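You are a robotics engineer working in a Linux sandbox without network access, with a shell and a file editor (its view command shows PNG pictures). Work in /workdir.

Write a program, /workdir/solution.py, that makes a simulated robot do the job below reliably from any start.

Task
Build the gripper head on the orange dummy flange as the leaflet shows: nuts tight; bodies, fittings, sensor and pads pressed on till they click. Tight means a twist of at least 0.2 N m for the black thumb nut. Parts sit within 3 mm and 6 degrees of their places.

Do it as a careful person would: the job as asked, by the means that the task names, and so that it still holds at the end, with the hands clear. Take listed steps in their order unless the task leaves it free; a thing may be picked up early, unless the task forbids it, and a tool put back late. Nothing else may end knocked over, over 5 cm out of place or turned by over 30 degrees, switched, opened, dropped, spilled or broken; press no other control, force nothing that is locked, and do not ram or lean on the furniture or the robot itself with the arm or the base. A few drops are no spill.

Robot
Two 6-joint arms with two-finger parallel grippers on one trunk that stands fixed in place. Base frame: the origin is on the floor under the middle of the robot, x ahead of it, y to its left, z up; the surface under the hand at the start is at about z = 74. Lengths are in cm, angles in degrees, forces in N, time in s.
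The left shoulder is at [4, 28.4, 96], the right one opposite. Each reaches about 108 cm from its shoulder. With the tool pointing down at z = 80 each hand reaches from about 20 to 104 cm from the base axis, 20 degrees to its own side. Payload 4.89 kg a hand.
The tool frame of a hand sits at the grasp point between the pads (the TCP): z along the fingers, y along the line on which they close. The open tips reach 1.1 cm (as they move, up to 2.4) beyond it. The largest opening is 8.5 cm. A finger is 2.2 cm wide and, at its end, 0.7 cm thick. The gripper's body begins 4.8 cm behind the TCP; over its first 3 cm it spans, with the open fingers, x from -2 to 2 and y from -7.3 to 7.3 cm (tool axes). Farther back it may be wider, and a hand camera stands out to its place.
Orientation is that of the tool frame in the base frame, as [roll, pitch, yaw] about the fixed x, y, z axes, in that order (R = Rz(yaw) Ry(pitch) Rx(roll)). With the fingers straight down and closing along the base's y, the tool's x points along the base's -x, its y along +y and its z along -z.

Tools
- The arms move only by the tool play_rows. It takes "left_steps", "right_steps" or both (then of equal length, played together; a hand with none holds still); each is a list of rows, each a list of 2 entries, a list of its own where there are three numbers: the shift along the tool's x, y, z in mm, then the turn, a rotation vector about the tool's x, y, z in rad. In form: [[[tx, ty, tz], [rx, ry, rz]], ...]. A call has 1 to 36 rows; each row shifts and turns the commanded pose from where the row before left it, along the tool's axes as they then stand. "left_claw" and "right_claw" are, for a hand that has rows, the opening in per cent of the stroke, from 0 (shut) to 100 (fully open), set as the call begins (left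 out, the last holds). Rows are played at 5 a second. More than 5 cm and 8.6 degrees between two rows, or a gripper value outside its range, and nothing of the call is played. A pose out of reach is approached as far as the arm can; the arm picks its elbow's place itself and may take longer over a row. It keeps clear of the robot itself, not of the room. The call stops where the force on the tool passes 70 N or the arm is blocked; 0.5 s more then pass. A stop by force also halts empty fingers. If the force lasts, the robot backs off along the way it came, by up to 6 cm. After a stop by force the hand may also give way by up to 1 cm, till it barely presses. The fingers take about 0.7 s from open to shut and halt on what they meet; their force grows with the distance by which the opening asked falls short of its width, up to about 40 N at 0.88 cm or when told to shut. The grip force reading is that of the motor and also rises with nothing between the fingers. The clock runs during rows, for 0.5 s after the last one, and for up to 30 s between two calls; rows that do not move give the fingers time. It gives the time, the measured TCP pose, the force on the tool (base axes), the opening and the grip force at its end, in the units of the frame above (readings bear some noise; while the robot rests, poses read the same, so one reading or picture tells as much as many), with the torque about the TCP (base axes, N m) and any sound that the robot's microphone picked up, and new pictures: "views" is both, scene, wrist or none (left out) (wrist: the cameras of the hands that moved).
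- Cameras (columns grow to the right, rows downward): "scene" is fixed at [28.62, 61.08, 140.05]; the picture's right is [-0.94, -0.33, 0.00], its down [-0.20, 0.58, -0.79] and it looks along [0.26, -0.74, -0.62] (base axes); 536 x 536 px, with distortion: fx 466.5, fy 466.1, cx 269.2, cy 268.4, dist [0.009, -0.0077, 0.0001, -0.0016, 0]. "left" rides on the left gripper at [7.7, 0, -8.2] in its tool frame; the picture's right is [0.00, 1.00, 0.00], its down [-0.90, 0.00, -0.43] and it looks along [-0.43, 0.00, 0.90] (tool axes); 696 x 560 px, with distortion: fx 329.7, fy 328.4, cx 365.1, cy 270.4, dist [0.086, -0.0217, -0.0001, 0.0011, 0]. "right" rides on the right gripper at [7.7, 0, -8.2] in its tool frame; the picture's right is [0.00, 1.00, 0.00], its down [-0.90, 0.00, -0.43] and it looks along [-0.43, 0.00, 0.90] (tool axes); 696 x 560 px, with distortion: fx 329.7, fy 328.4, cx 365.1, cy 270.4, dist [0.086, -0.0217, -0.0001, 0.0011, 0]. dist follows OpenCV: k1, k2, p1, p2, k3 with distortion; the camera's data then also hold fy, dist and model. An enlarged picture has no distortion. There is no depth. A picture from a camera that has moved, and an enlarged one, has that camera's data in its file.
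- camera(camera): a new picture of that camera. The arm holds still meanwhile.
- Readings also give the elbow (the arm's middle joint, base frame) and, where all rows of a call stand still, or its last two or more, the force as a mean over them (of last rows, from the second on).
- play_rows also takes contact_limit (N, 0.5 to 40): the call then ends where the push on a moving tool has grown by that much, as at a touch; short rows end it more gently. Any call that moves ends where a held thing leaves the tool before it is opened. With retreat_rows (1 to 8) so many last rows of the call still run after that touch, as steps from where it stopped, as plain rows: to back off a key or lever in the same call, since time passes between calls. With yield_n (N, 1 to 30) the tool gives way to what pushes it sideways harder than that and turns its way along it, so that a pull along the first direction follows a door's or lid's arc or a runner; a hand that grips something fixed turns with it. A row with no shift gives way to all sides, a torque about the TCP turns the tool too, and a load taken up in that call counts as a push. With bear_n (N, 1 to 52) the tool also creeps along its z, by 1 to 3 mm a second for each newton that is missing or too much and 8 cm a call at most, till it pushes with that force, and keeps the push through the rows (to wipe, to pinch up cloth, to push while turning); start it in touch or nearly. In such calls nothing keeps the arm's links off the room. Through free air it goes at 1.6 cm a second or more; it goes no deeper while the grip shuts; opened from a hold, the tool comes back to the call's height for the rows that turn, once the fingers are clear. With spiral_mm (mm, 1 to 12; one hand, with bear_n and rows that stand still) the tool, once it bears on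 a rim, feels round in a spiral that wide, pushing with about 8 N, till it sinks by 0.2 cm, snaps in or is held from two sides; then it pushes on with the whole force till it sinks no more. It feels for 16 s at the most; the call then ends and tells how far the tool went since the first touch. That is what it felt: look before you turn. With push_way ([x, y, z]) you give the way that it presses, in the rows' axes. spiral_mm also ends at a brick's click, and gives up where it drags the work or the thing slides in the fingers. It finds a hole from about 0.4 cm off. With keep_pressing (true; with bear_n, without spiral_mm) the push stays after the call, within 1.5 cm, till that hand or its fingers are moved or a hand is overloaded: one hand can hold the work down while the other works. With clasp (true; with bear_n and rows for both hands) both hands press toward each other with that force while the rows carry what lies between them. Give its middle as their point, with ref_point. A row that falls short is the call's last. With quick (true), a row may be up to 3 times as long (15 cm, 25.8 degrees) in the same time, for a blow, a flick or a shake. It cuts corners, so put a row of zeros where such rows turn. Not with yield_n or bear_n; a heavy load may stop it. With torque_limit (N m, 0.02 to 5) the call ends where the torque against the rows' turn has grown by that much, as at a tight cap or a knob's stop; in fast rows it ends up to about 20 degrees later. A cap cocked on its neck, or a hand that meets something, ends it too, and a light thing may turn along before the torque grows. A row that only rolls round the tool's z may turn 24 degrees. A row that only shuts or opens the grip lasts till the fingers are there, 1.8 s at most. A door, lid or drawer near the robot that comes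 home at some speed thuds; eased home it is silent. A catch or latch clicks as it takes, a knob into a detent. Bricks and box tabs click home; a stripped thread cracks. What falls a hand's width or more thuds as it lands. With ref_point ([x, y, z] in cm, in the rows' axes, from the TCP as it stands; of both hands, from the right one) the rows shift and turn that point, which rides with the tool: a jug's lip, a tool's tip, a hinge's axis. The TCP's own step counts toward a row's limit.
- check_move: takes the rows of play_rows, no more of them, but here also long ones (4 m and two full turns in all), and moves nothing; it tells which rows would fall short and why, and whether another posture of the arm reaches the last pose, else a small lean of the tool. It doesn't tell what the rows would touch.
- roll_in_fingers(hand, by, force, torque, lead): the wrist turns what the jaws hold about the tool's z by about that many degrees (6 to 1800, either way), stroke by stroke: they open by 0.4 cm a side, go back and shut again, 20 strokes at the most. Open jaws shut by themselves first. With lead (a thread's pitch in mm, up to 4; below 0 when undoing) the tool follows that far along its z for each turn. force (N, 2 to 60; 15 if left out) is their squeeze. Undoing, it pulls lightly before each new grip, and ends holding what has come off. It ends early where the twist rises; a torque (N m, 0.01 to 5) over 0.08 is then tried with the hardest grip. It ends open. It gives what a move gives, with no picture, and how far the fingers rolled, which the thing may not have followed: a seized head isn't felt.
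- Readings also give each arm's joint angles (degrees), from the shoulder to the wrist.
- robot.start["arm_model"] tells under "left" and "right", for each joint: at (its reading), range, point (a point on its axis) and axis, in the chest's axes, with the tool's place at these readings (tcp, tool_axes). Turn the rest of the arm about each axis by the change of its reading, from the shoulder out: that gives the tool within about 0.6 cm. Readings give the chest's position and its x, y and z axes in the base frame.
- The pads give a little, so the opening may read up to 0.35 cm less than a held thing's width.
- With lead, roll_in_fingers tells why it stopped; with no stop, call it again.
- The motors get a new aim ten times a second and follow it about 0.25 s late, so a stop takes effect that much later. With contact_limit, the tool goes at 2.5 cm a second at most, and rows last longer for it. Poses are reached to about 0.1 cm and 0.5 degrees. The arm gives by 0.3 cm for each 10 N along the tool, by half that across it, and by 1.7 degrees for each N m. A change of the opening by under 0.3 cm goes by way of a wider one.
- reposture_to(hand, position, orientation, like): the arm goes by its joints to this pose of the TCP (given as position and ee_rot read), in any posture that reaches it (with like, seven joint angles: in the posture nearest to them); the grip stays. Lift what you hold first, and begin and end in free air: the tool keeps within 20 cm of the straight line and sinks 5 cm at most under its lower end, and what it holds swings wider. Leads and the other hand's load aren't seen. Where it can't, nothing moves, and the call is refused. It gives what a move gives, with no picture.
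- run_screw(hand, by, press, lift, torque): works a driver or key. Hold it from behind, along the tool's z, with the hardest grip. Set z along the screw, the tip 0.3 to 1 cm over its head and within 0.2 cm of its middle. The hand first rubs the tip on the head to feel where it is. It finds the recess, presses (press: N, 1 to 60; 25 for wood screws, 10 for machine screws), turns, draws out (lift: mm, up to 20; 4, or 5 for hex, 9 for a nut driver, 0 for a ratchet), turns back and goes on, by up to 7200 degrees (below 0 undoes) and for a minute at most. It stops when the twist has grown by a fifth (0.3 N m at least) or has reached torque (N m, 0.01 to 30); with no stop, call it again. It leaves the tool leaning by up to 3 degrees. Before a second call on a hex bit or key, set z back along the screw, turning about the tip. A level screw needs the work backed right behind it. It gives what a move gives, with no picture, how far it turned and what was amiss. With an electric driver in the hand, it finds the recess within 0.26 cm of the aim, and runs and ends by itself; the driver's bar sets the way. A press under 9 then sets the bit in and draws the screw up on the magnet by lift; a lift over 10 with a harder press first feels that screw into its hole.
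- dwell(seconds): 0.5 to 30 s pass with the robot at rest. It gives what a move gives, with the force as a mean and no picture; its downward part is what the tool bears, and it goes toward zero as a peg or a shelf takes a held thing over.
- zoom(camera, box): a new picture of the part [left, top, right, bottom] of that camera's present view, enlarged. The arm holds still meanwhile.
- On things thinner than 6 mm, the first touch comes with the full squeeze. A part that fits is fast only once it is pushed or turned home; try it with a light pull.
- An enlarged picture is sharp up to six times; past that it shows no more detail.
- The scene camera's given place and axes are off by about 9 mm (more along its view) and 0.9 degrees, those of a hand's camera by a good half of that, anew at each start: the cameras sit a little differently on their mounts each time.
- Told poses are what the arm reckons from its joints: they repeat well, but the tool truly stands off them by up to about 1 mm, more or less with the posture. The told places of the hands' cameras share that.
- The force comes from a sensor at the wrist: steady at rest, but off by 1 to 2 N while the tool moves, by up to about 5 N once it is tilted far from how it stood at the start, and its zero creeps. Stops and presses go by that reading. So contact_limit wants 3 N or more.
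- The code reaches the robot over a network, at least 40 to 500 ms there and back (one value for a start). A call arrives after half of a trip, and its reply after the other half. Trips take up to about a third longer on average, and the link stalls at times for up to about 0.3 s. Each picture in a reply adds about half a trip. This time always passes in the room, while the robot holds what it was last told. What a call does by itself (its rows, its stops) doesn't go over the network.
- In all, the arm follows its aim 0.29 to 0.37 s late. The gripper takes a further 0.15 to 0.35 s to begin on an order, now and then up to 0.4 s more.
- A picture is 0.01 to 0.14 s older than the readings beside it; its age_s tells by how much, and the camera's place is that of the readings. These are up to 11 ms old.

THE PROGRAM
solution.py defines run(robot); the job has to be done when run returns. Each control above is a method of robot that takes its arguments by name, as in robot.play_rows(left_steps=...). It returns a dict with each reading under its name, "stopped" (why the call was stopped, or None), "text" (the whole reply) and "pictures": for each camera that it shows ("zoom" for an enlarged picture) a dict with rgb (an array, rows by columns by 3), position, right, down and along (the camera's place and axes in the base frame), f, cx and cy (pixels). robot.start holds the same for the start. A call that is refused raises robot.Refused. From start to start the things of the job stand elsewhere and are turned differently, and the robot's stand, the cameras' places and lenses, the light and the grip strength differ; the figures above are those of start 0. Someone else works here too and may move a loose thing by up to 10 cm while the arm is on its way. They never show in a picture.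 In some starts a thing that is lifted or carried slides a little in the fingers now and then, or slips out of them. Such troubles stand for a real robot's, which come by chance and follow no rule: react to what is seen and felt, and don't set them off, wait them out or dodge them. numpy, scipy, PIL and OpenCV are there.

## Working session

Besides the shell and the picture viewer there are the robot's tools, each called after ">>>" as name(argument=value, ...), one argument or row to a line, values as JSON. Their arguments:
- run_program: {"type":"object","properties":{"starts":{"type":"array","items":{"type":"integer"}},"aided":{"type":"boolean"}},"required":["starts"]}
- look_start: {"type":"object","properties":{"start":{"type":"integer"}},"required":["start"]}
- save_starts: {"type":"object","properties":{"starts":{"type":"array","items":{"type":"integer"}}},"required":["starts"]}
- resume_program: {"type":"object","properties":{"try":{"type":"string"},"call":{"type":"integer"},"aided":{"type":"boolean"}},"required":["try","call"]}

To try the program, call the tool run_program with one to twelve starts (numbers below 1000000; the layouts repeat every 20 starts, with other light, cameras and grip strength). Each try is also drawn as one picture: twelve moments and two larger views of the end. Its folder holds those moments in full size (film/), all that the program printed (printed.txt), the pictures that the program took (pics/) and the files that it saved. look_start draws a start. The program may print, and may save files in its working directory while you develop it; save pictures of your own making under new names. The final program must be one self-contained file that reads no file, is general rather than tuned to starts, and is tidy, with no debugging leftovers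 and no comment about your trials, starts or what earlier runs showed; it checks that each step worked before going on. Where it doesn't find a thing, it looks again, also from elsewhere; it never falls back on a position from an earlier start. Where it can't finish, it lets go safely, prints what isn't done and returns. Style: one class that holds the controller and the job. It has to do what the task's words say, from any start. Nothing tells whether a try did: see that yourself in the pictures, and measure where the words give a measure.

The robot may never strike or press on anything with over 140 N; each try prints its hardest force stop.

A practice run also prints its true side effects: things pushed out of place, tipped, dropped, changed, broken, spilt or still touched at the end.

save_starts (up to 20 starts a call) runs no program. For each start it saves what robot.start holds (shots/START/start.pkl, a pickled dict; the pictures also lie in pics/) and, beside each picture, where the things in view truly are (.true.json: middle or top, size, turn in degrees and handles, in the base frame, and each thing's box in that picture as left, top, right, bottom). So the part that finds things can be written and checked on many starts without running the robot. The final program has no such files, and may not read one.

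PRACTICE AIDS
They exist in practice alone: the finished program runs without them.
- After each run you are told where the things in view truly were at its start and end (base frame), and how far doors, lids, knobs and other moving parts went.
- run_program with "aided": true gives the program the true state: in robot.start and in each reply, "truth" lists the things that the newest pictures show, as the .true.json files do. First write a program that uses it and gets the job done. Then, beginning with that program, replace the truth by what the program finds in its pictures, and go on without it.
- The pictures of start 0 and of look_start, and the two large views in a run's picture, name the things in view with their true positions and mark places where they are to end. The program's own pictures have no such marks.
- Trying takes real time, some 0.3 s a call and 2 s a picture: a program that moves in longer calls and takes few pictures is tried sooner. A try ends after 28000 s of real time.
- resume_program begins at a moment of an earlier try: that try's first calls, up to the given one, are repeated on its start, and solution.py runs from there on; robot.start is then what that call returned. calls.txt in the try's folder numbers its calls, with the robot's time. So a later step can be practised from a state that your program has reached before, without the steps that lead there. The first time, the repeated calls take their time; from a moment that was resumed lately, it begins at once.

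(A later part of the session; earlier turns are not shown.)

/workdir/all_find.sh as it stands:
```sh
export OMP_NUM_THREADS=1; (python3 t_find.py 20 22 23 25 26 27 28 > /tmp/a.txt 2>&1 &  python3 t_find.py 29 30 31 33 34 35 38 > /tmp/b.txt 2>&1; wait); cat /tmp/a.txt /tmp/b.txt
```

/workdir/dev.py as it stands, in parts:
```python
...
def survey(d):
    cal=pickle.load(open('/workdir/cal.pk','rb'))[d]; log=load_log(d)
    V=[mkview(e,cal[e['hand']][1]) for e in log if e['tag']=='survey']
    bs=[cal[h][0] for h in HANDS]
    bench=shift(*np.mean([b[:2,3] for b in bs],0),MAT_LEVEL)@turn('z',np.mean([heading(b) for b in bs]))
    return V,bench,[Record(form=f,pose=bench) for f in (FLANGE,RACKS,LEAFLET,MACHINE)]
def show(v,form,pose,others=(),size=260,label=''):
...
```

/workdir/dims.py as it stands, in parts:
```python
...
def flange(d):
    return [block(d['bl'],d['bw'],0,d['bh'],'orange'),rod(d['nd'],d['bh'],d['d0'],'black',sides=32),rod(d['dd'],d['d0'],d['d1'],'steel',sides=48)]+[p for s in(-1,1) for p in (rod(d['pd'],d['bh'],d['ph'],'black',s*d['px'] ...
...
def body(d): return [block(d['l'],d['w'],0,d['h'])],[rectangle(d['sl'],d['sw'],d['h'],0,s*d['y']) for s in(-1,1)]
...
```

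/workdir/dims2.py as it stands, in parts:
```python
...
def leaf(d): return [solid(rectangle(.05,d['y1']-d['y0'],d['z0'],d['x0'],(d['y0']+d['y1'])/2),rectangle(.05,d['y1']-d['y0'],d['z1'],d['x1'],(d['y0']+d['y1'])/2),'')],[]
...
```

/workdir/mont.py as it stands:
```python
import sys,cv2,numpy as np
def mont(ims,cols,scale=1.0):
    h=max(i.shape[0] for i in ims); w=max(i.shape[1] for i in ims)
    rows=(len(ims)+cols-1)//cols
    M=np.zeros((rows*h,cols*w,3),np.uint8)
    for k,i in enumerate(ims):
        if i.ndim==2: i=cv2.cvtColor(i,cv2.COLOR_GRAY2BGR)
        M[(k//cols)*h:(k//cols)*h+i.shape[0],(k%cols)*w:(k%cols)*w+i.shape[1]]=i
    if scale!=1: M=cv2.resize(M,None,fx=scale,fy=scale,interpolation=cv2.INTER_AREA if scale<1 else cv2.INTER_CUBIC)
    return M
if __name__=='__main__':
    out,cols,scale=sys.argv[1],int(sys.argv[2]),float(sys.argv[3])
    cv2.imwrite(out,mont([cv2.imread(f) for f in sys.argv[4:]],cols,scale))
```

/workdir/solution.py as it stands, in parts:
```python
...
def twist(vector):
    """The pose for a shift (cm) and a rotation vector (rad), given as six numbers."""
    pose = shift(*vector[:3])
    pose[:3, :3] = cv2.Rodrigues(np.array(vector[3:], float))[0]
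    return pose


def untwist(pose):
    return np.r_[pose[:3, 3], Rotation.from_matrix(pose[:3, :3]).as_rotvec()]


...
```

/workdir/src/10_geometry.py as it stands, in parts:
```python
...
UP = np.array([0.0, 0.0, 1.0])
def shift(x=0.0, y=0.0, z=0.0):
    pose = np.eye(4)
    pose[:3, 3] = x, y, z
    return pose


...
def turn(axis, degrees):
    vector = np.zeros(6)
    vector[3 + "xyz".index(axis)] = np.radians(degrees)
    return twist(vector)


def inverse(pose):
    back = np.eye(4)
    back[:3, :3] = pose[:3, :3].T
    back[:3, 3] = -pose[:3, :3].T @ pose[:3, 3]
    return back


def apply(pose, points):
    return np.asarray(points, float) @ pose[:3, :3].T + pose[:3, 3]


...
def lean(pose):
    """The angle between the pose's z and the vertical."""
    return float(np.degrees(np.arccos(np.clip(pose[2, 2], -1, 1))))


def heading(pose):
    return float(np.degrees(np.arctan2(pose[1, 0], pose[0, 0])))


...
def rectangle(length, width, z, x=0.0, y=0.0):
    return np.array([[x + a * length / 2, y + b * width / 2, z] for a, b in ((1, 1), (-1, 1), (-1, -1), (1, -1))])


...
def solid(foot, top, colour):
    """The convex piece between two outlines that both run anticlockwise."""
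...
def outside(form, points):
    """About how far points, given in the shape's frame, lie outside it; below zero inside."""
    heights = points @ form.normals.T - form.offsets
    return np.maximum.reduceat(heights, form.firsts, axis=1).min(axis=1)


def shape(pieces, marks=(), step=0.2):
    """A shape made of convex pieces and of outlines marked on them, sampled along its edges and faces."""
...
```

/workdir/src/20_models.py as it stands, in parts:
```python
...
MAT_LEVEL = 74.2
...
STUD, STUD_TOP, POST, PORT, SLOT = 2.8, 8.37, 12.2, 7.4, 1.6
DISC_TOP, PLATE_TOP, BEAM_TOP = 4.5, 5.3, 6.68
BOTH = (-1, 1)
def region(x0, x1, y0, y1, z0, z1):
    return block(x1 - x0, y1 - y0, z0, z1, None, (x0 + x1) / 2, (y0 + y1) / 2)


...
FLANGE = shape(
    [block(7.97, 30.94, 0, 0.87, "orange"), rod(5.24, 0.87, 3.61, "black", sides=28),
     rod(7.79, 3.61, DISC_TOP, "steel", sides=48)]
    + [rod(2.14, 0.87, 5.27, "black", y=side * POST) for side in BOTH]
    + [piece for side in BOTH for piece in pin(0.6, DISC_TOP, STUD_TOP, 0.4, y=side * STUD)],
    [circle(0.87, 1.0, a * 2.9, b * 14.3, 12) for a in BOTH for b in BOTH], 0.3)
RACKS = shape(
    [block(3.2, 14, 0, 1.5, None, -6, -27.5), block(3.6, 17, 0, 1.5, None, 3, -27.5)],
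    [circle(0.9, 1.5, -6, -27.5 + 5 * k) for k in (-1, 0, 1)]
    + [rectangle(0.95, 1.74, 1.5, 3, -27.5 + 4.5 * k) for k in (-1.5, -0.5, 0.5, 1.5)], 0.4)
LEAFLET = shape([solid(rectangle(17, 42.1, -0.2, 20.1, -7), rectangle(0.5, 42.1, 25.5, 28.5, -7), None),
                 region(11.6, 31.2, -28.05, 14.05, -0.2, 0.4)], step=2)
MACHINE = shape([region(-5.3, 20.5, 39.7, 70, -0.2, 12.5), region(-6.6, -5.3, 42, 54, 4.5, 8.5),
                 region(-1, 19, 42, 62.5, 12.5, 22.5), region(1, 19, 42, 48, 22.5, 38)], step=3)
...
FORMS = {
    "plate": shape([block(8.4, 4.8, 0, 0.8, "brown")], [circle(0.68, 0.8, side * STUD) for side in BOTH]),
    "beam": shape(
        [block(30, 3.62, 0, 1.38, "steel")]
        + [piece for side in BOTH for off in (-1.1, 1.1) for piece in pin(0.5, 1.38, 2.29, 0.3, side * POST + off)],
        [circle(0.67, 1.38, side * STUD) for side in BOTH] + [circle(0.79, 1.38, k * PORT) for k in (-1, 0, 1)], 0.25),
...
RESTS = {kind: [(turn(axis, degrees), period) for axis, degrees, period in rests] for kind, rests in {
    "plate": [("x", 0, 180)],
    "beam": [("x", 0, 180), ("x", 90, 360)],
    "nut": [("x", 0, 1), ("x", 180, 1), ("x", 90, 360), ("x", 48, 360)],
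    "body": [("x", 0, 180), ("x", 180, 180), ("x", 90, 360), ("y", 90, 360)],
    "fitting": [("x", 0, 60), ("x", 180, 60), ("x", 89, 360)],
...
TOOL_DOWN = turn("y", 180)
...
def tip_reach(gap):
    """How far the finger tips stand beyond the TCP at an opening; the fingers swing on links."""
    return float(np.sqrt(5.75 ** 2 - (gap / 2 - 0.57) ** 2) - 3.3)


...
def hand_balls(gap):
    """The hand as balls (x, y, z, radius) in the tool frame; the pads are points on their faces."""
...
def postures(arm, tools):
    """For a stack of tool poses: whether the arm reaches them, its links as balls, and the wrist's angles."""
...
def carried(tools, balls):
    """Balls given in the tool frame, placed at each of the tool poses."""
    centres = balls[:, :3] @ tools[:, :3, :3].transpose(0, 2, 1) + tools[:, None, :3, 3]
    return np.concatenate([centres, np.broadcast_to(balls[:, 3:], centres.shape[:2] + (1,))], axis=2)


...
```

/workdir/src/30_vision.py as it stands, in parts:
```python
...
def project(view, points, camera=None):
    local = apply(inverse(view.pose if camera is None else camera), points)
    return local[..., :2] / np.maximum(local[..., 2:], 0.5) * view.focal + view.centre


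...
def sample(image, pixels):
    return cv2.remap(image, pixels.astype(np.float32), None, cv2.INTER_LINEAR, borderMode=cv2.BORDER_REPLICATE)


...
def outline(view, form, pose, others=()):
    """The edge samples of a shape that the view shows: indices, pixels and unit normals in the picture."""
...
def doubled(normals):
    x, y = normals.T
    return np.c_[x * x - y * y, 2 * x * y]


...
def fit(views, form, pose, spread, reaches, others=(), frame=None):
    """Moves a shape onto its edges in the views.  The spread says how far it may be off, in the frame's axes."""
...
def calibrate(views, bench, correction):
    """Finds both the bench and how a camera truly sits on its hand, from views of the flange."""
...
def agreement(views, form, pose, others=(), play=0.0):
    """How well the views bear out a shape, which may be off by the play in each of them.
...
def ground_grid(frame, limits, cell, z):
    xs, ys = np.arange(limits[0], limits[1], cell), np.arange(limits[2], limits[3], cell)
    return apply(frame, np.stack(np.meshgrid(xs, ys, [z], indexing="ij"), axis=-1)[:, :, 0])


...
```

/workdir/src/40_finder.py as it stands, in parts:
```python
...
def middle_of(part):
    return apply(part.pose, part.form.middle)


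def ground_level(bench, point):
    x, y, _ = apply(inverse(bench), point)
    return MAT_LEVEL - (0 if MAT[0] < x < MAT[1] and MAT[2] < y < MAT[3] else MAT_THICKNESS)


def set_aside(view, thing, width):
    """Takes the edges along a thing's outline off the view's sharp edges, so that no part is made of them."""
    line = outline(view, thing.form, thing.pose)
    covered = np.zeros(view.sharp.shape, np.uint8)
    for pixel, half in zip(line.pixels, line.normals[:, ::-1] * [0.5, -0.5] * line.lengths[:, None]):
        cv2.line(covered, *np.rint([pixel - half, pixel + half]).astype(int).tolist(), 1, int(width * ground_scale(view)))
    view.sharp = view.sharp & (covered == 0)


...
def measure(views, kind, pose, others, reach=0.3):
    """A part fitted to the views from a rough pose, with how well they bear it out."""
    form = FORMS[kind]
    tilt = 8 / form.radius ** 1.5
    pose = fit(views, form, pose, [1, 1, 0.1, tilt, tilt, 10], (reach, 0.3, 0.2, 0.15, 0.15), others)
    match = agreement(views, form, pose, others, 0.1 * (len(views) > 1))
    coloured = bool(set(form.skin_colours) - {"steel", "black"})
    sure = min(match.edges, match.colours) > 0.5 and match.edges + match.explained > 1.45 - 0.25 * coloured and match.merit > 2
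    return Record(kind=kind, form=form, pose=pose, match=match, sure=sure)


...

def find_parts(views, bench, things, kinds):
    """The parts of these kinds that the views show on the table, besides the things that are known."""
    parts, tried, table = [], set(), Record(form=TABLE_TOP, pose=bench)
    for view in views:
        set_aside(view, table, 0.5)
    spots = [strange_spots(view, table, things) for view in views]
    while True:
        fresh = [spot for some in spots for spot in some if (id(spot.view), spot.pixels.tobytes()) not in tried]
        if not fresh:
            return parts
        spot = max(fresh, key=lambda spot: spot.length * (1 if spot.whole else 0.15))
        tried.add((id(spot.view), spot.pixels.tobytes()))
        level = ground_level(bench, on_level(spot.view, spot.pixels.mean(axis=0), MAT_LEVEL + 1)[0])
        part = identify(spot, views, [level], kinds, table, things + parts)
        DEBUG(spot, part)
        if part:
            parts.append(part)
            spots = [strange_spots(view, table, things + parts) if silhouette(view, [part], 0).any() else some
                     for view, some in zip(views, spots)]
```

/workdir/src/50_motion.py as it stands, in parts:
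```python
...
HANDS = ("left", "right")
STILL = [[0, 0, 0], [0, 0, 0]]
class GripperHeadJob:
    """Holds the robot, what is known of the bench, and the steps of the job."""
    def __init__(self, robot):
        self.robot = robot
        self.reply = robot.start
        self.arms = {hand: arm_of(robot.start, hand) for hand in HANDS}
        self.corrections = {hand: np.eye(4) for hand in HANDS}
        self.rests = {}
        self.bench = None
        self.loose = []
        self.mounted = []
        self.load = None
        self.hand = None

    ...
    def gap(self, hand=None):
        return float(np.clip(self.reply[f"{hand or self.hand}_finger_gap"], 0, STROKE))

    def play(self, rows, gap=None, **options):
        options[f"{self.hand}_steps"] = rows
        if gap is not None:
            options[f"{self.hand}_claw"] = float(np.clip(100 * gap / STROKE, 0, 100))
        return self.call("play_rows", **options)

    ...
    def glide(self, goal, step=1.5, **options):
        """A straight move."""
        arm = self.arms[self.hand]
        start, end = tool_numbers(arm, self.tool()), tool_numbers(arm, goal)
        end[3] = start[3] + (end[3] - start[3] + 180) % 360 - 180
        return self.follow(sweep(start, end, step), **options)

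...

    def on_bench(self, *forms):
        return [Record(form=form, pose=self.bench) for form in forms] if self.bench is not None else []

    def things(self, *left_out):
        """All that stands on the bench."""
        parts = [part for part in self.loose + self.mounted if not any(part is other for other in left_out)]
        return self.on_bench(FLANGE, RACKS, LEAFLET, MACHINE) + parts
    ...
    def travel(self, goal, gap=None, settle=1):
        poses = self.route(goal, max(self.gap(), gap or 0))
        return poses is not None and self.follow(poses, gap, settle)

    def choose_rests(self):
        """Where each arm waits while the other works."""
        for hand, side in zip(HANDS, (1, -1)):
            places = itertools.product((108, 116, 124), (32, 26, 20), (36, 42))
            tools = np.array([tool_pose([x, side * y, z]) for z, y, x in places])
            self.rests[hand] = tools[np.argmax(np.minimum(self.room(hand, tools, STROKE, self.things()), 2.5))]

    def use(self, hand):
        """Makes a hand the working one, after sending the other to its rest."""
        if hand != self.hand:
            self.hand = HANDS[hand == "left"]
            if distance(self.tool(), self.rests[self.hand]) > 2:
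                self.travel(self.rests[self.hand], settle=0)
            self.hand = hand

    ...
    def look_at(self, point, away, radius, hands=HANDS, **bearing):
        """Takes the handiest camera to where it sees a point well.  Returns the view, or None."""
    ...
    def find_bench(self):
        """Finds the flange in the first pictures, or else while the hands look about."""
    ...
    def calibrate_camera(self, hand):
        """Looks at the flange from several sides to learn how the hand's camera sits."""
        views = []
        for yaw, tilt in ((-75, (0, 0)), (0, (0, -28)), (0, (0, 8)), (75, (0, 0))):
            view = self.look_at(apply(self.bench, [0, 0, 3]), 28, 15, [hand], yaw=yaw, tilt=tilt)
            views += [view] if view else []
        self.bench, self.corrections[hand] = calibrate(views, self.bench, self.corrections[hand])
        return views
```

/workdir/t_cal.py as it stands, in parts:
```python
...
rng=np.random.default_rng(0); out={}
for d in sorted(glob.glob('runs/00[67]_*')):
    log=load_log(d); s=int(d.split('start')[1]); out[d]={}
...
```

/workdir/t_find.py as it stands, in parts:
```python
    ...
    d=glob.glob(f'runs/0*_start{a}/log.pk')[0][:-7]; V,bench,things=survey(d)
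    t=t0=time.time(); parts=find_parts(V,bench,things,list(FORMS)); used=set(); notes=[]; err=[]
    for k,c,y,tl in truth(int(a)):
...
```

View /workdir/v/a.png

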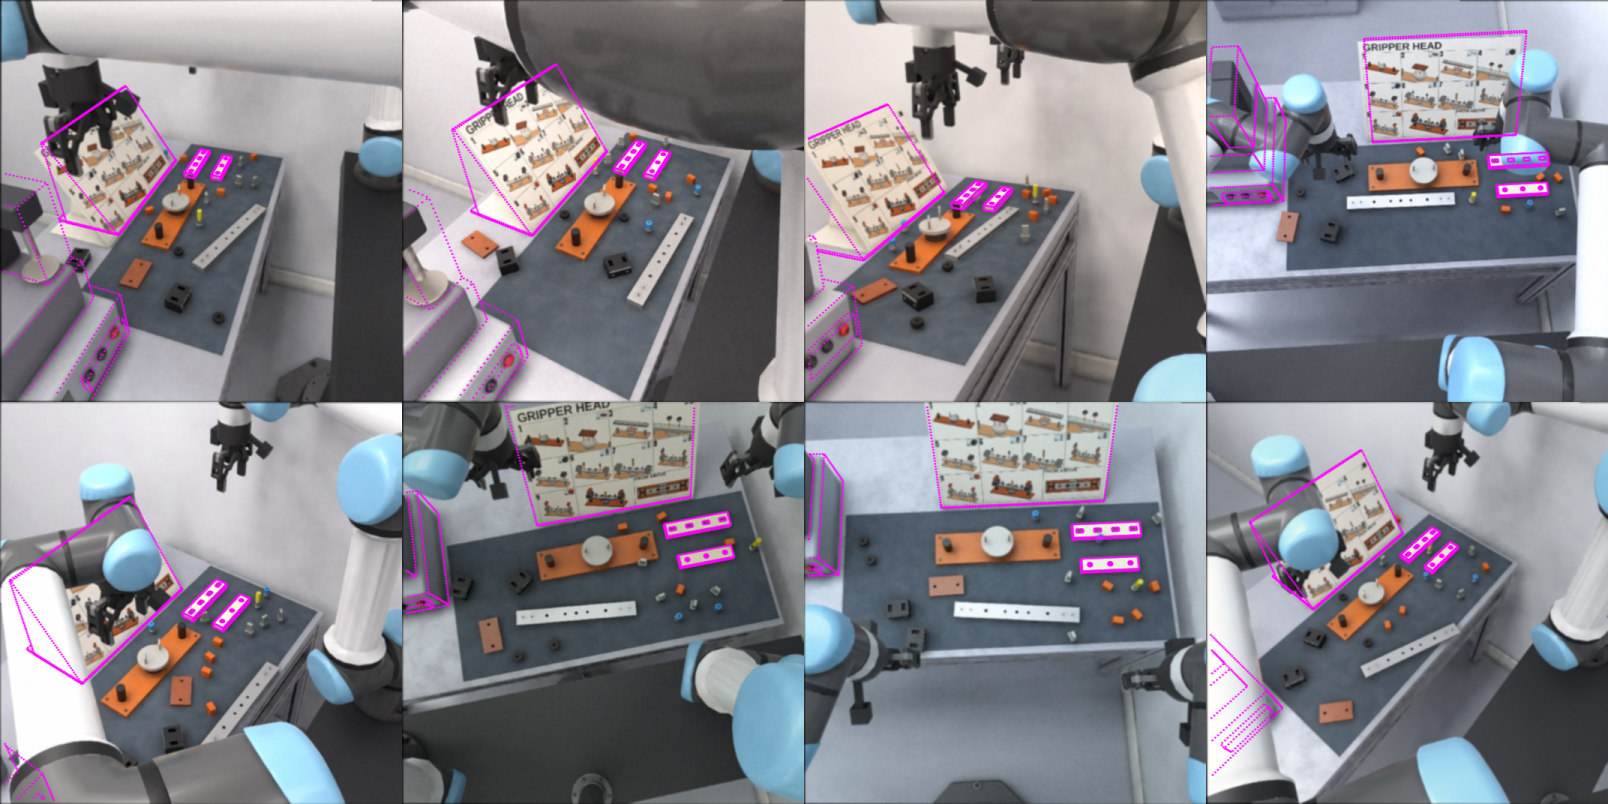

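```bash
cd /workdir && python3 - <<'E'
s=open('/workdir/src/20_models.py').read()
a=s.index('LEAFLET = '); b=s.index('MACHINE = ')
s=s[:a]+'''LEAFLET = shape([solid(rectangle(17, 42, 0, 20.25, -7), rectangle(0.3, 42, 25.5, 28.5, -7), None),
                 region(11.75, 31.1, -28, 14, -0.2, 0)], step=0.6)
LEAFLET_RANGE = shape([solid(rectangle(20, 54, 0, 20.7, -6), rectangle(2, 54, 25.5, 28.5, -6), None)], step=60)
'''+s[b:]
open('/workdir/src/20_models.py','w').write(s)
s=open('/workdir/src/30_vision.py').read()
s+='''

def edge_length(views, form, pose, others):
    """How much of a shape's outline lies on sharp edges, summed over the views."""
    total = 0.0
    for view in views:
        line = outline(view, form, pose, others)
        if len(line.index):
            near = sample(view.field, line.pixels + np.arange(-2, 3)[:, None, None] * line.normals)
            total += (near * doubled(line.normals)).sum(axis=2).max(axis=0) @ form.length[line.index]
    return total


def find_leaflet(views, bench):
    """The pose of the leaflet, which stands somewhere behind the flange."""
    pose, others = bench, [Record(form=FLANGE, pose=bench)]
    for offsets in ([shift(x=x) for x in (-0.5, 0, 0.6)], [shift(y=y) for y in np.arange(-8, 8, 0.6)],
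                    [shift(x=x) @ turn("z", yaw) for x in (-0.5, 0, 0.5) for yaw in (-1.5, 0, 1.5)]):
        poses = [fit(views, LEAFLET, pose @ offset, [1, 1, 0.02, 0.1, 0.1, 2], (0.5, 0.3, 0.2), others)
                 for offset in offsets]
        pose = max(poses, key=lambda tried: edge_length(views, LEAFLET, tried, others))
    return pose
'''
open('/workdir/src/30_vision.py','w').write(s)
E
cat > t0.py <<'E'
from dev import *
out={}; ims=[]
for d in sorted(glob.glob('runs/00[67]_*')):
    V,bench,things=survey(d); t=time.time(); p=find_leaflet(V,bench); out[d]=p; r=inverse(bench)@p
    print(d[-2:],apply(r,[[11.75,-28,0],[11.75,14,0]])[:,:2].round(1).tolist(),round(time.time()-t,1),round(edge_length(V,LEAFLET,p,things[:1])))
    g=ground_grid(bench,(-10,24,34,46),.1,-.2); v=V[9]; im=sample(v.rgb,project(v,g))[...,::-1].clip(0,255).astype(np.uint8).copy(); im[::3,57]=(0,0,255); im[[47,305],::3]=(0,0,255); ims.append(im)
pickle.dump(out,open('leaf.pk','wb'))
cv2.imwrite('v/a.png',mont(ims,14,.9))
E
python3 t0.py
```

```text
22 [[11.8, -27.9], [11.6, 14.1]] 2.2 460
31 [[11.9, -27.9], [11.5, 14.1]] 2.1 474
20 [[11.2, -22.7], [11.4, 19.3]] 1.9 514
23 [[11.8, -27.9], [11.7, 14.1]] 2.1 466
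25 [[11.9, -28.0], [11.7, 14.0]] 1.7 432
26 [[12.4, -26.0], [12.0, 16.0]] 1.9 459
27 [[12.3, -28.7], [12.1, 13.3]] 2.0 448
28 [[11.6, -26.1], [12.1, 15.9]] 2.1 472
29 [[11.7, -28.0], [11.8, 14.0]] 2.0 466
30 [[11.6, -28.0], [11.8, 14.0]] 2.1 487
33 [[12.0, -28.0], [11.7, 14.0]] 2.0 460
34 [[11.2, -28.6], [11.5, 13.4]] 2.2 479
35 [[10.7, -29.3], [10.9, 12.7]] 2.2 475
38 [[11.7, -28.0], [11.9, 14.0]] 1.7 497
```

View /workdir/v/a.png

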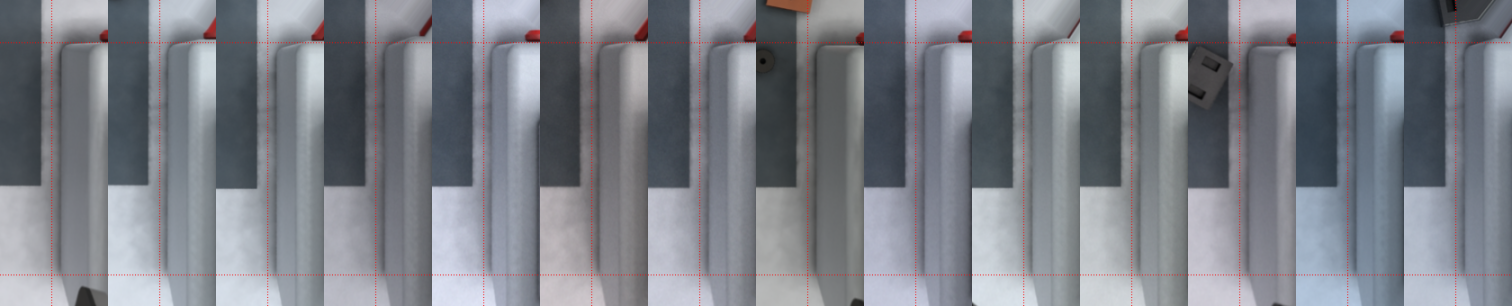

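```bash
cd /workdir && sed -i 's/region(-5.3, 20.5, 39.7, 70/region(-5.3, 20.5, 40.3, 70/' src/20_models.py && python3 - <<'E'
s=open('/workdir/dev.py').read()
s=s.replace("[Record(form=f,pose=bench) for f in (FLANGE,RACKS,LEAFLET,MACHINE)]","[Record(form=f,pose=pickle.load(open('/workdir/leaf.pk','rb'))[d] if f is LEAFLET else bench) for f in (FLANGE,RACKS,LEAFLET,MACHINE)]")
open('/workdir/dev.py','w').write(s)
f=open('/workdir/src/40_finder.py').read()
f=f.replace('''def find_parts(views, bench, things, kinds):
    """The parts of these kinds that the views show on the table, besides the things that are known."""
    parts, tried''','''def find_parts(views, bench, things, wanted):
    """Those of the wanted kinds of part that the views show on the table, besides the things that are known."""
    wanted = list(wanted)
    parts, tried''').replace("if not fresh:","if not fresh or not wanted:").replace("[level], kinds, table","[level], sorted(set(wanted)), table").replace('''            parts.append(part)
            spots''','''            parts.append(part)
            wanted.remove(part.kind)
            spots''')
open('/workdir/src/40_finder.py','w').write(f)
E
sed -i "s/list(FORMS))/['plate','beam','sensor']+['nut','body','fitting']*2+['jaw','pad']*4)/" t_find.py; sh all_find.sh; python3 t_find.py 31 -v | grep -B6 -E "\[ ?9[123]\.?[0-9]* +-1[345]" | head -50
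```

```text
20 17 t 14 max err [0.11 0.96]
22 17 t 12 max err [0.14 1.31]
23 17 t 14 max err [0.15 1.47]
     dy 0 tilt 0 pad [ 42.4 -32.7  75.4] lean 1 e 0.94 x 0.82 c 1.00 L 18 m 14.6 r 0.81
25 17 t 13 max err [0.12 0.54]
26 17 t 14 max err [0.21 0.78]
27 17 t 10 max err [0.2  1.14]
28 17 t 14 max err [0.14 0.69]
29 17 t 13 max err [0.19 1.12]
     dy 1 tilt 0 jaw [ 91.6 -48.9  76.2] lean 1 e 0.64 x 0.87 c 1.00 L 50 m 10.3 r 0.20
30 17 t 17 max err [0.09 1.27]
     dy 0 tilt 0 fitting [ 64.8 -30.3  76.1] lean 1 e 0.82 x 0.99 c 0.64 L 39 m 28.8 r 0.74
     extra sensor [ 73.8 -31.6  74.9] lean 91 e 0.56 x 0.66 c 1.00 L 108 m 5.6 r 0.05
31 16 t 28 max err [0.26 0.85]
     MISSING jaw [ 92.  -14.9  76.5] tilt 0
     dy 1 tilt 0 jaw [ 95.6 -24.8  76.6] lean 1 e 0.65 x 0.93 c 1.00 L 65 m 10.1 r 0.15
     dy 0 tilt 0 body [78.2  6.6 75.8] lean 0 e 0.75 x 0.85 c 1.00 L 241 m 134.3 r 0.56
33 17 t 12 max err [0.14 0.77]
     dy 0 tilt 90 fitting [ 56.7 -43.6  75. ] lean 91 e 0.62 x 0.76 c 0.92 L 63 m 16.6 r 0.27
34 17 t 12 max err [0.23 1.24]
35 17 t 10 max err [0.14 1.05]
38 17 t 13 max err [0.11 0.76]
        ? sensor [ 68.5 -36.4  77.4] lean 0 e 0.97 x 0.93 c 1.00 L 19 m 17.7 r 0.92
    13 True [ 68.8 -37.1  75.2] sensor 0.3
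        ? pad [ 73.3 -33.3  75.4] lean 1 e 0.95 x 0.97 c 1.00 L 21 m 21.8 r 1.04
    13 True [ 73.4 -33.3  75.2] pad 0.3
        ? jaw [ 69.2 -46.4  76.5] lean 0 e 0.87 x 0.98 c 1.00 L 27 m 15.5 r 0.58
    12 True [ 69.4 -46.9  75.2] jaw 0.2
        ? jaw [ 92.1 -14.6  76.4] lean 0 e 0.62 x 0.79 c 0.75 L 54 m 12.1 r 0.22
        ? nut [ 93.  -12.7  75.4] lean 86 e 0.17 x 0.57 c 1.00 L 34 m -12.8 r -0.37
        ? nut [ 92.4 -14.1  75.5] lean 91 e 0.26 x 0.51 c 0.91 L 39 m -13.9 r -0.36
    11 True [ 92.7 -13.8  75.2] None 1.2
        ? jaw [ 92.1 -14.7  76.4] lean 0 e 0.64 x 0.80 c 0.75 L 54 m 12.9 r 0.24
    11 True [ 92.7 -14.5  75.2] None 0.8
        ? nut [94.3 17.7 75.1] lean 3 e 0.82 x 0.98 c 1.00 L 47 m 30.8 r 0.66
    11 True [94.4 17.8 75.2] nut 0.2
        ? jaw [ 67.2 -28.6  76.6] lean 0 e 0.86 x 0.98 c 1.00 L 52 m 28.3 r 0.54
    9 True [ 67.2 -28.6  75.2] jaw 0.4
        ? jaw [ 95.6 -24.8  76.6] lean 1 e 0.65 x 0.93 c 1.00 L 65 m 10.1 r 0.15
    9 True [ 95.7 -24.8  75.2] jaw 0.3
        ? jaw [ 91.8 -14.8  76.4] lean 1 e 0.55 x 0.78 c 0.73 L 53 m 9.9 r 0.19
--
    3 False [89.  14.  75.2] None 0.4
    3 False [97.  -0.3 75.2] None 0.5
    3 False [82.7 -1.7 75.2] None 0.5
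    3 False [69.5  3.  75.2] None 0.4
    3 False [63.4 26.  75.2] None 0.3
31 16 t 23 max err [0.26 0.85]
     MISSING jaw [ 92.  -14.9  76.5] tilt 0
```

```bash
cd /workdir && sed -i 's/> 1.45 - 0.25 \* coloured/> 1.42 - 0.3 * coloured/' src/40_finder.py && cat > src/45_grips.py <<'E'


# ------------------------------------------------------------------------------------ grips and seats

ROUND = ("nut", "fitting", "sensor")

# For each kind: its widths across y and x where it is held, the heights at which it may be held (best first),
# and how far the finger tips go past that place.
HOLDS = {
    "plate": ((4.8,), (0.4,), 0.25),
    "beam": ((3.62,), (0.7,), 0.45),
    "nut": ((2.42,), (0.96,), 0.6),
    "body": ((5.38, 3.97), (1.7,), 1.1),
    "fitting": ((1.58,), (2.95,), 1.15),
    "sensor": ((1.3,), (4.2, 3.2, 5.2), 1.6),
    "jaw": ((0.8, 1.6), (3.4,), 1.3),
    "pad": ((1.48, 2.26), (1.1,), 0.75),
}


def grips_of(kind):
    """The ways to hold a kind of part, as tool poses in its frame, with their widths and what speaks against each."""
    widths, heights, depth = HOLDS[kind]
    grips = []
    for (quarter, width), (rank, height) in itertools.product(enumerate(widths), enumerate(heights)):
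        fingers = hand_balls(width + 0.16)
        for tilt, short, aside in itertools.product(range(-180, 180, 15), (0, 0.3, 0.6, 0.9, 1.3), (0, -0.55, 0.55)):
            tool = (shift(z=height) @ turn("z", 90 * quarter) @ TOOL_DOWN @ turn("y", tilt)
                    @ shift(aside, 0, depth - short - tip_reach(width)))
            balls = carried(tool[None], fingers)[0]
            if depth - short > 0.1 and (outside(FORMS[kind], balls[:, :3]) > balls[:, 3]).all():
                grips.append((tool, width, 6 * rank + 12 * short + 14 * abs(aside) + 3 * (kind == "jaw") * quarter))
    tools, widths, costs = (np.array(column) for column in zip(*grips))
    return Record(tools=tools, widths=widths, costs=costs)


def alike(kind, pose):
    """The poses in which a part fills the same room as in this one."""
    if kind in ROUND and 30 < lean(pose) < 150:
        pose = pose @ turn("z", np.degrees(np.arctan2(pose[2, 1], pose[2, 0])))
    step = 15 if kind in ROUND and not 30 < lean(pose) < 150 else 180
    return np.array([pose @ turn("z", yaw) for yaw in range(0, 360, step)])


def leaflet_seats():
    """The parts' places in the bench frame, in the leaflet's order, with what each sits on and how deep."""
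    def seat(kind, host, depth, x, y, z):
        return Record(kind=kind, form=FORMS[kind], host=host, depth=depth, place=shift(x, y, z) @ turn("z", 90))

    flange = Record(kind="flange", form=FLANGE, place=np.eye(4))
    plate = seat("plate", flange, STUD_TOP - DISC_TOP, 0, 0, DISC_TOP)
    beam = seat("beam", flange, STUD_TOP - PLATE_TOP, 0, 0, PLATE_TOP)
    nuts = [seat("nut", flange, STUD_TOP - BEAM_TOP, 0, side * STUD, BEAM_TOP) for side in BOTH]
    bodies = [seat("body", beam, 0.91, 0, side * POST, BEAM_TOP) for side in BOTH]
    fittings = [seat("fitting", beam, 1.0, 0, side * PORT, BEAM_TOP - 1) for side in BOTH]
    sensor = seat("sensor", beam, 1.0, 0, 0, BEAM_TOP - 1)
    jaws = [seat("jaw", body, 1.41, *(body.place[:3, 3] + [side * SLOT, 0, 1.57])) for body in bodies for side in (1, -1)]
    pads = [seat("pad", jaw, 1.8, *(jaw.place[:3, 3] + 2.75 * UP)) for jaw in jaws]
    return [plate, beam, *nuts, *bodies, *fittings, sensor, *jaws, *pads]
E
cat > t0.py <<'E'
from dev import *
for k in FORMS:
    t=time.time(); g=grips_of(k); print(k,len(g.tools),round(time.time()-t,2))
E
python3 t0.py; cat runs/007_start20/calls.txt | head -8 | cut -c1-250
```

```text
plate 72 0.03
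beam 83 0.03
nut 144 0.03
body 576 0.05
fitting 270 0.04
sensor 856 0.15
jaw 169 0.08
pad 432 0.12
1 3.5 s play_rows
2 7.1 s play_rows
3 7.3 s zoom
4 11.3 s play_rows
5 11.5 s zoom
6 14.2 s play_rows
7 14.5 s zoom
8 18.2 s play_rows
```

```bash
cd /workdir && python3 - <<'E'
s=open('/workdir/src/50_motion.py').read()
s=s.replace('''        self.bench = None
        self.loose = []''','''        self.grips = {kind: grips_of(kind) for kind in FORMS}
        self.seats = leaflet_seats()
        self.bench = None
        self.flanges = {}
        self.leaflet = None
        self.loose = []''')
s=s.replace('''    def on_bench(self, *forms):
        return [Record(form=form, pose=self.bench) for form in forms] if self.bench is not None else []
''','''    def on_bench(self, *forms):
        if self.bench is None:
            return []
        leaflet = self.leaflet or Record(form=LEAFLET_RANGE, pose=self.bench)
        return [leaflet if form is LEAFLET else Record(form=form, pose=self.bench) for form in forms]
''')
a=s.index("        self.bench, self.corrections[hand] = calibrate(")
s=s[:a]+'''        flange, correction = calibrate(views, self.bench, self.corrections[hand])
        if len(views) < 3 or agreement(views, FLANGE, flange).edges < 0.7:
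            return False
        self.flanges[hand], self.corrections[hand] = flange, correction
        poses = list(self.flanges.values())
        self.bench = shift(*np.mean(poses, axis=0)[:2, 3], MAT_LEVEL) @ turn("z", heading(np.mean(poses, axis=0)))
        return True

    def views_of(self, places):
        views = [self.look_at(apply(self.bench, [x, y, 1]), 33, 17.5, list(self.flanges)) for x, y in places]
        return [view for view in views if view]

    def missing(self):
        """The kinds of the parts that are needed and whose places are not known."""
        kinds = [seat.kind for seat in self.seats]
        for part in self.loose + self.mounted:
            kinds.remove(part.kind)
        return kinds

    def survey(self):
        views = []
        for hand, places in (("right", [(0, -16), (0, -33), (18, -35), (-17, -33), (-17, -16), (-17, 1), (0, 1)]),
                             ("left", [(0, 18), (18, 24), (0, 33), (-17, 35), (-17, 18)])):
            self.calibrate_camera(hand)
            views += self.views_of(places)
        self.leaflet = Record(form=LEAFLET, pose=find_leaflet(views, self.bench))
        self.loose = find_parts(views, self.bench, self.things(), self.missing())
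'''
open('/workdir/src/50_motion.py','w').write(s)
E
cat > src/60_job.py <<'E'

    # ---- choosing a grip

    def rate(self, hand, poses, grips, things, slacks, steepest):
        """For each grip, the best of the part's poses to use it in: the tool pose, the opening and the cost."""
        tools = (poses[:, None] @ grips.tools).reshape(-1, 4, 4)
        widths = np.tile(grips.widths, len(poses))
        slopes = np.degrees(np.arccos(np.clip(-tools[:, 2, 2], -1, 1)))
        posture = postures(self.arms[hand], tools)
        costs, openings = np.full(len(tools), np.inf), np.zeros(len(tools))
        for width in set(widths):
            index = np.flatnonzero(posture.reached & (widths == width) & (slopes < steepest) & (abs(tools[:, 2, 1]) < 0.3))
            index = index[self.room(hand, tools[index], width, things) > 0.08] if len(index) else index
            for rank, slack in enumerate(slacks):
                if len(index):
                    raised = (np.array([shift(z=z) for z in (0.6, 1.7, 3.2, 5, 8)])[:, None] @ tools[index]).reshape(-1, 4, 4)
                    room = self.room(hand, raised, width + 2 * slack, things).reshape(5, -1).min(axis=0)
                    cost = np.where(room > 0.12, 7 * rank + 40 * np.maximum(0.65 - room, 0), np.inf)
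                    better = index[cost < costs[index]]
                    costs[index], openings[better] = np.minimum(costs[index], cost), width + 2 * slack
                    index = index[cost > 7 * (rank + 1)]
        costs += 0.4 * slopes + 6 * (posture.spin / 150) ** 2 + 0.5 * np.maximum(np.abs(posture.bend - 87) - 55, 0)
        best = costs.reshape(len(poses), -1).argmin(axis=0) * len(grips.costs) + np.arange(len(grips.costs))
        return Record(tools=tools[best], openings=openings[best], costs=costs[best])

    def plan(self, part, goals, hands=HANDS, steepest=50):
        """The best way to take a part up so that it can be put down in one of the goal poses, or None."""
        plans, things = [], self.things(part)
        for hand in hands:
            grips = self.grips[part.kind]
            take = self.rate(hand, alike(part.kind, part.pose), grips, things, (0.9, 0.5, 0.25), 62)
            usable = np.flatnonzero(np.isfinite(take.costs))
            if len(usable):
                grips = Record(tools=grips.tools[usable], widths=grips.widths[usable], costs=grips.costs[usable])
                put = self.rate(hand, goals, grips, things, (0.4, 0.2), steepest)
                costs = grips.costs + take.costs[usable] + 1.5 * put.costs + 4 * (hand != self.hand)
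                k = costs.argmin()
                plans.append(Record(hand=hand, cost=costs[k], width=grips.widths[k], take=take.tools[usable[k]],
                                    opening=take.openings[usable[k]], put=put.tools[k], release=put.openings[k]))
        return min((plan for plan in plans if np.isfinite(plan.cost)), key=lambda plan: plan.cost, default=None)
E
cat >> dev.py <<'E'
def offline_job(d):
    s=int(d.split('start')[1]); st=pickle.load(open(f'/workdir/shots/{s%20}/start.pkl','rb'))
    job=GripperHeadJob(Record(start=st)); cal=pickle.load(open('/workdir/cal.pk','rb'))[d]
    m=np.mean([cal[h][0] for h in HANDS],0); job.bench=shift(*m[:2,3],MAT_LEVEL)@turn('z',heading(m)); job.flanges={h:cal[h][0] for h in HANDS}
    job.leaflet=Record(form=LEAFLET,pose=pickle.load(open('/workdir/leaf.pk','rb'))[d]); job.choose_rests()
    job.loose=[Record(kind=k,form=FORMS[k],pose=p) for k,p in pickle.load(open(d+'/parts.pk','rb'))]
    return job
def slope(T): return 180-lean(T)
E
cat > t_plan.py <<'E'
from dev import *
for a in sys.argv[1:]:
    d=glob.glob(f'runs/00[67]_start{a}')[0]; job=offline_job(d); out=[]; t=time.time()
    for seat in job.seats:
        seat.pose=job.bench@seat.place
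        opts=[(job.plan(p,alike(seat.kind,seat.pose),steepest=5 if seat.kind=='nut' else 50),p) for p in job.loose if p.kind==seat.kind]
        if not opts: out.append(seat.kind[:2]+' absent'); job.mounted.append(seat); continue
        pl,p=min(opts,key=lambda o:o[0].cost if o[0] else 1e9)
        out.append(seat.kind[:2]+(f' {pl.hand[0]}{pl.cost:.0f}'+(f'/{slope(pl.take):.0f},{slope(pl.put):.0f}' if slope(pl.put)>5 else '') if pl else f' NONE{apply(inverse(job.bench),middle_of(p))[:2].round()}'))
        if pl: job.hand=pl.hand
        job.loose=[q for q in job.loose if q is not p]; job.mounted.append(seat)
    print(a,job.bench[:2,3].round(),round(time.time()-t),'|'.join(out),flush=True)
E
export OMP_NUM_THREADS=1; timeout 500 python3 t_plan.py 20 22 31 30 & timeout 500 python3 t_plan.py 25 28 33 38; wait
```

```text
Traceback (most recent call last):
  File "/workdir/t_plan.py", line 1, in <module>
    from dev import *
  File "/workdir/dev.py", line 2, in <module>
    for f in sorted(glob.glob('/workdir/src/*.py')): exec(compile(open(f).read(),f,'exec'))
                                                          ~~~~~~~^^^^^^^^^^^^^^^^^^^^^^^^^
  File "/workdir/src/60_job.py", line 4
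    def rate(self, hand, poses, grips, things, slacks, steepest):
IndentationError: unexpected indent
Traceback (most recent call last):
  File "/workdir/t_plan.py", line 1, in <module>
    from dev import *
  File "/workdir/dev.py", line 2, in <module>
    for f in sorted(glob.glob('/workdir/src/*.py')): exec(compile(open(f).read(),f,'exec'))
                                                          ~~~~~~~^^^^^^^^^^^^^^^^^^^^^^^^^
  File "/workdir/src/60_job.py", line 4
    def rate(self, hand, poses, grips, things, slacks, steepest):
IndentationError: unexpected indent
```

```bash
cd /workdir && python3 - <<'E'
s=open('dev.py').read()
s=s.replace("for f in sorted(glob.glob('/workdir/src/*.py')): exec(compile(open(f).read(),f,'exec'))","SRC=''.join(open(f).read() for f in sorted(glob.glob('/workdir/src/*.py'))); open('/tmp/all.py','w').write(SRC); exec(compile(SRC,'/tmp/all.py','exec'))")
open('dev.py','w').write(s)
E
export OMP_NUM_THREADS=1; timeout 500 python3 t_plan.py 20 22 31 30 & timeout 500 python3 t_plan.py 25 28 33 38; wait
```

```text
20 [ 62. -12.] 40 pl NONE[ 0. 25.]|be l7|nu l1|nu l1|bo l1|bo r20|fi r2|fi r17/18,15|se r4|ja r7|ja r7|ja r6|ja r7|pa r13|pa r17|pa r28|pa r38/15,15
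25 [ 72. -12.] 47 pl l6|be l2|nu l0|nu l1|bo r4|bo r1|fi r2|fi r2|se r4|ja r7|ja r7|ja r24/15,15|ja r44/30,30|pa r13|pa r39/16,15|pa r40/15,15|pa r40/14,15
28 [ 62. -22.] 28 pl l5|be l12|nu l2|nu r7|bo r1|bo r2|fi r2|fi r26/17,15|se r4|ja r7|ja r8|ja r24/15,15|ja r26/15,15|pa r13|pa r20|pa r37/16,15|pa r75/15,15
22 [ 47. -12.] 45 pl NONE[21. 22.]|be l5|nu l0|nu l1|bo r4|bo r3|fi r1|fi l19/15,15|se l4|ja r11|ja r9|ja r14|ja r30/17,15|pa r19|pa r22|pa r46/16,15|pa r54/31,30
33 [ 67. -12.] 24 pl l6|be l2|nu l0|nu l7|bo r4|bo r0|fi r2|fi NONE[-10. -32.]|se r19/15,15|ja r7|ja r7|ja r7|ja r41/30,30|pa r13|pa r15|pa r30|pa r54/31,30
31 [ 87. -12.] 18 pl NONE[-15.  34.]|be r8|nu r1|nu NONE[ 7. 30.]|bo r2|bo l20/15,15|fi r5|fi r32/30,30|se r4|ja r7|ja r25|ja r45/30,30|ja absent|pa r13|pa r14|pa r44/15,15|pa r47/16,15
30 [ 77. -12.] 19 pl r7|be r4|nu r1|nu l4|bo r5|bo r2|fi r1|fi r18/18,15|se NONE[ -3. -20.]|ja r7|ja r7|ja r7|ja r8|pa r13|pa r15|pa r15|pa r95/30,30
38 [ 77. -17.] 24 pl NONE[ 1. 27.]|be r8|nu r0|nu r1|bo r4|bo r17/14,15|fi r2|fi r16/15,15|se r18|ja r7|ja r7|ja r7|ja r34/14,15|pa r15|pa r14|pa r39/15,15|pa r54/16,15
```

```bash
cd /workdir && python3 - <<'E'
f=open('/workdir/src/40_finder.py').read()
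f=f.replace('''def set_aside(''','''def settled(part):
    """A part's pose, put straight if it is as near to one of its ways to rest as can be measured."""
    up = part.pose[2, :3]
    rest = max((rotation[2, :3] * [a, a, 1] for rotation, _ in RESTS[part.kind] for a in BOTH), key=lambda way: way @ up)
    off = np.cross(rest, up)
    if np.linalg.norm(off) * part.form.radius ** 1.5 > 0.2:
        return part.pose
    return part.pose @ twist([*part.form.middle, *off]) @ shift(*-part.form.middle)


def grounded(part, bench):
    """A part's pose, put at the table's level if it is near that."""
    pose = settled(part)
    lift = max(ground_level(bench, point) - point[2] for point in apply(pose, part.form.cloud))
    return shift(z=lift) @ pose if abs(lift) < 0.45 else pose


def set_aside(''')
open('/workdir/src/40_finder.py','w').write(f)
s=open('/workdir/src/50_motion.py').read()
s+='''        for part in self.loose:
            part.pose = grounded(part, self.bench)
'''
open('/workdir/src/50_motion.py','w').write(s)
E
cat > src/70_mount.py <<'E'

    # ---- taking a part up

    def take(self, part, plan):
        self.use(plan.hand)
        tips = apply(plan.take, [0, 0, tip_reach(plan.opening)])[2]
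        rise = shift(z=MAT_LEVEL + 8.5 - tips)
        if not self.travel(rise @ plan.take, plan.opening, settle=2):
            return False
        view = self.look(middle_of(part), part.form.radius + 3)
        seen = measure([view], part.kind, part.pose, self.things(part), 0.6)
        NOTE("take", view, seen, part)
        if not seen.sure:
            return False
        grip = inverse(plan.take) @ part.pose
        part.pose = settled(seen)
        tool = part.pose @ inverse(grip)
        self.glide(rise @ tool)
        self.glide(tool, 0.5, contact_limit=5)
        self.play([STILL], 0)
        self.loose = [other for other in self.loose if other is not part]
        if abs(self.gap() - plan.width + 0.15) > 0.35:
            return False
        self.load = Record(kind=part.kind, form=part.form, grip=inverse(self.tool()) @ part.pose, gap=self.gap())
        self.glide(shift(z=4) @ self.tool(), 1.0)
        return True

    def holds(self):
        return self.gap() > self.load.gap - 0.3

    def aim(self, seat):
        """The tool pose, near the present one, that has the load in its seat."""
        yaw = heading(inverse(seat.pose) @ self.tool() @ self.load.grip)
        return seat.pose @ turn("z", yaw if seat.kind in ROUND else 180 * round(yaw / 180)) @ inverse(self.load.grip)

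    def sight(self, seat):
        load, host = self.load, seat.host
        view = self.look(apply(seat.pose, [0, 0, seat.depth + 1]), load.form.radius + 3)
        host_pose = seat.pose @ inverse(seat.place) @ host.place
        others = [thing for thing in self.things(host) if thing.form is not host.form or host.kind != "flange"]
        held = Record(kind=load.kind, form=load.form, pose=view.tool @ load.grip)
        frame = view.tool @ shift(z=1.5)
        before = held.pose
        held.pose = fit([view], load.form, held.pose, [0.3, 0.1, 0.08, 1, 3, 2], (0.4, 0.3, 0.2, 0.12, 0.08, 0.06), self.things(), frame)
        held.match = agreement([view], load.form, held.pose, self.things())
        NOTE("held", view, held, Record(pose=before))
        found = Record(kind=host.kind, form=host.form)
        found.pose = fit([view], host.form, host_pose, [0.3, 0.3, 0.05, 0.3, 0.3, 2], (0.3, 0.2, 0.12, 0.08, 0.06), others + [held])
        found.match = agreement([view], host.form, found.pose, others + [held])
        NOTE("host", view, found, Record(pose=host_pose))
        load.grip = inverse(self.tool()) @ held.pose
        seat.pose = found.pose @ inverse(host.place) @ seat.place

    def mount(self, seat, plan):
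        seat.pose = self.flanges[self.hand] @ seat.place
        if not self.travel(shift(z=seat.depth + 1.0) @ plan.put, settle=2) or not self.holds():
            return False
        self.sight(seat)
        self.glide(shift(z=seat.depth + 0.4) @ self.aim(seat), 0.5, settle=1)
        self.sight(seat)
        self.goal = goal = self.aim(seat)
        self.glide(shift(z=seat.depth + 0.3) @ goal)
        self.glide(shift(z=-0.3) @ goal, 0.2, contact_limit=4)
        self.play([STILL] * 2)
        down = (self.tool()[:3, :3].T @ -UP).tolist()
        if self.tool()[2, 3] - goal[2, 3] > seat.depth - 0.45 and seat.kind != "nut":
            self.play([STILL] * 3, bear_n=8, spiral_mm=3, push_way=down)
        if seat.kind == "nut":
            for _ in range(4):
                reply = self.call("roll_in_fingers", hand=self.hand, by=1800, torque=0.35, lead=1.0)
                NOTE("nut", self.look(seat.pose[:3, 3], 5), None, None)
                if reply["stopped"]:
                    break
        else:
            for force in (8, 16, 28):
                self.play([STILL] * 5, bear_n=force, push_way=down)
        self.play([STILL], plan.release)
        self.glide(shift(z=5) @ self.tool(), 1.0)
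        self.load = self.goal = None
        view = self.look(middle_of(seat), seat.form.radius + 3)
        NOTE("done", view, measure([view], seat.kind, seat.pose, self.things()), seat)
        self.mounted.append(seat)
        return True
E
cat > x_log.py <<'E'


import pickle, time, traceback
LOG = Record(file=None, job=None, n=0, notes=[], views=[])
def P(*a): print(*a, file=LOG.file, flush=True)
def DEBUG(*a): pass
def fm(v, n=2): return '[' + ' '.join(f'{x:.{n}f}' for x in v) + ']'
def NOTE(tag, view, part, ref):
    if part is not None:
        T = view.tool; c = part.form.middle
        d = T[:3, :3].T @ (apply(part.pose, c) - apply(ref.pose, c)); r = np.degrees(T[:3, :3].T @ untwist(part.pose @ inverse(ref.pose))[3:])
        P(f'    * {tag} {part.kind} v{view.number} d {fm(d)} r {fm(r,1)} e {part.match.edges:.2f} x {part.match.explained:.2f} c {part.match.colours:.2f} L {part.match.length:.0f}')
    LOG.notes.append((tag, view.number, part and part.kind, part and part.pose, LOG.n))
def instrument(job):
    LOG.file = open('log.txt', 'w'); LOG.job = job; job.goal = None
    call, hv, look = job.call, job.hand_view, job.look
    def logged(name, **k):
        LOG.n += 1
        try: r = call(name, **k)
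        except Exception as e: P(LOG.n, name, 'RAISED', e); raise
        h = job.hand; T = job.tool()
        opts = ' '.join(f'{a.replace(h+"_","")}={len(b) if a.endswith("steps") else round(b,1) if isinstance(b,float) else b}' for a, b in k.items() if a not in ('hand', 'push_way', 'ref_point'))
        where = fm(T[:3, 3], 1) if job.goal is None else 'off' + fm(T[:3, 3] - job.goal[:3, 3])
        text = ' / '.join(l for l in r['text'].split('\n') if l and not re.match(r'(time_s|left_|right_|chest )', l))
        P(f'{LOG.n} {r["time_s"]:.0f}s {h[0]} {"" if name=="play_rows" else name} {opts} {where} F{fm(r[h+"_wrist_force"],1)} g{r[h+"_finger_gap"]:.2f}', 'STOP ' + str(r['stopped']) if r['stopped'] else '', text)
        return r
    def hand_view(hand, picture):
        v = hv(hand, picture); v.number = len(LOG.views); p = dict(picture); p['rgb'] = cv2.imencode('.png', picture['rgb'])[1]
        LOG.views.append(dict(hand=hand, pic=p, gap=job.gap(hand), tag='', tool=job.tool(hand), call=LOG.n)); return v
    def counted(*a, **k):
        LOG.n += 1; return look(*a, **k)
    job.call, job.hand_view, job.look = logged, hand_view, counted
def dump(job):
    pickle.dump(LOG.views, open('log.pk', 'wb'))
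    pickle.dump(dict(notes=LOG.notes, corr=job.corrections, flanges=job.flanges, bench=job.bench, leaflet=job.leaflet and job.leaflet.pose), open('notes.pk', 'wb'))
E
cat > x_exp.py <<'E'


def run(robot):
    job = GripperHeadJob(robot); instrument(job)
    try:
        job.find_bench(); job.choose_rests(); job.survey()
        P('missing', job.missing())
        for seat in job.seats:
            seat.pose = job.bench @ seat.place
            opts = [(job.plan(p, alike(seat.kind, seat.pose), steepest=5 if seat.kind == 'nut' else 50), p) for p in job.loose if p.kind == seat.kind]
            pl, p = min(opts, key=lambda o: o[0].cost if o[0] else 1e9, default=(None, None))
            P('==', seat.kind, pl and (pl.hand, round(pl.cost), pl.width, round(180 - lean(pl.put))))
            if not pl or not job.take(p, pl) or not job.mount(seat, pl):
                print('failed at', seat.kind); break
    except Exception:
        P(traceback.format_exc()); print(traceback.format_exc()[-400:])
    dump(job)
E
cat src/*.py x_log.py x_exp.py > solution.py; python3 -c "import solution"
```

```text
(no output)
```

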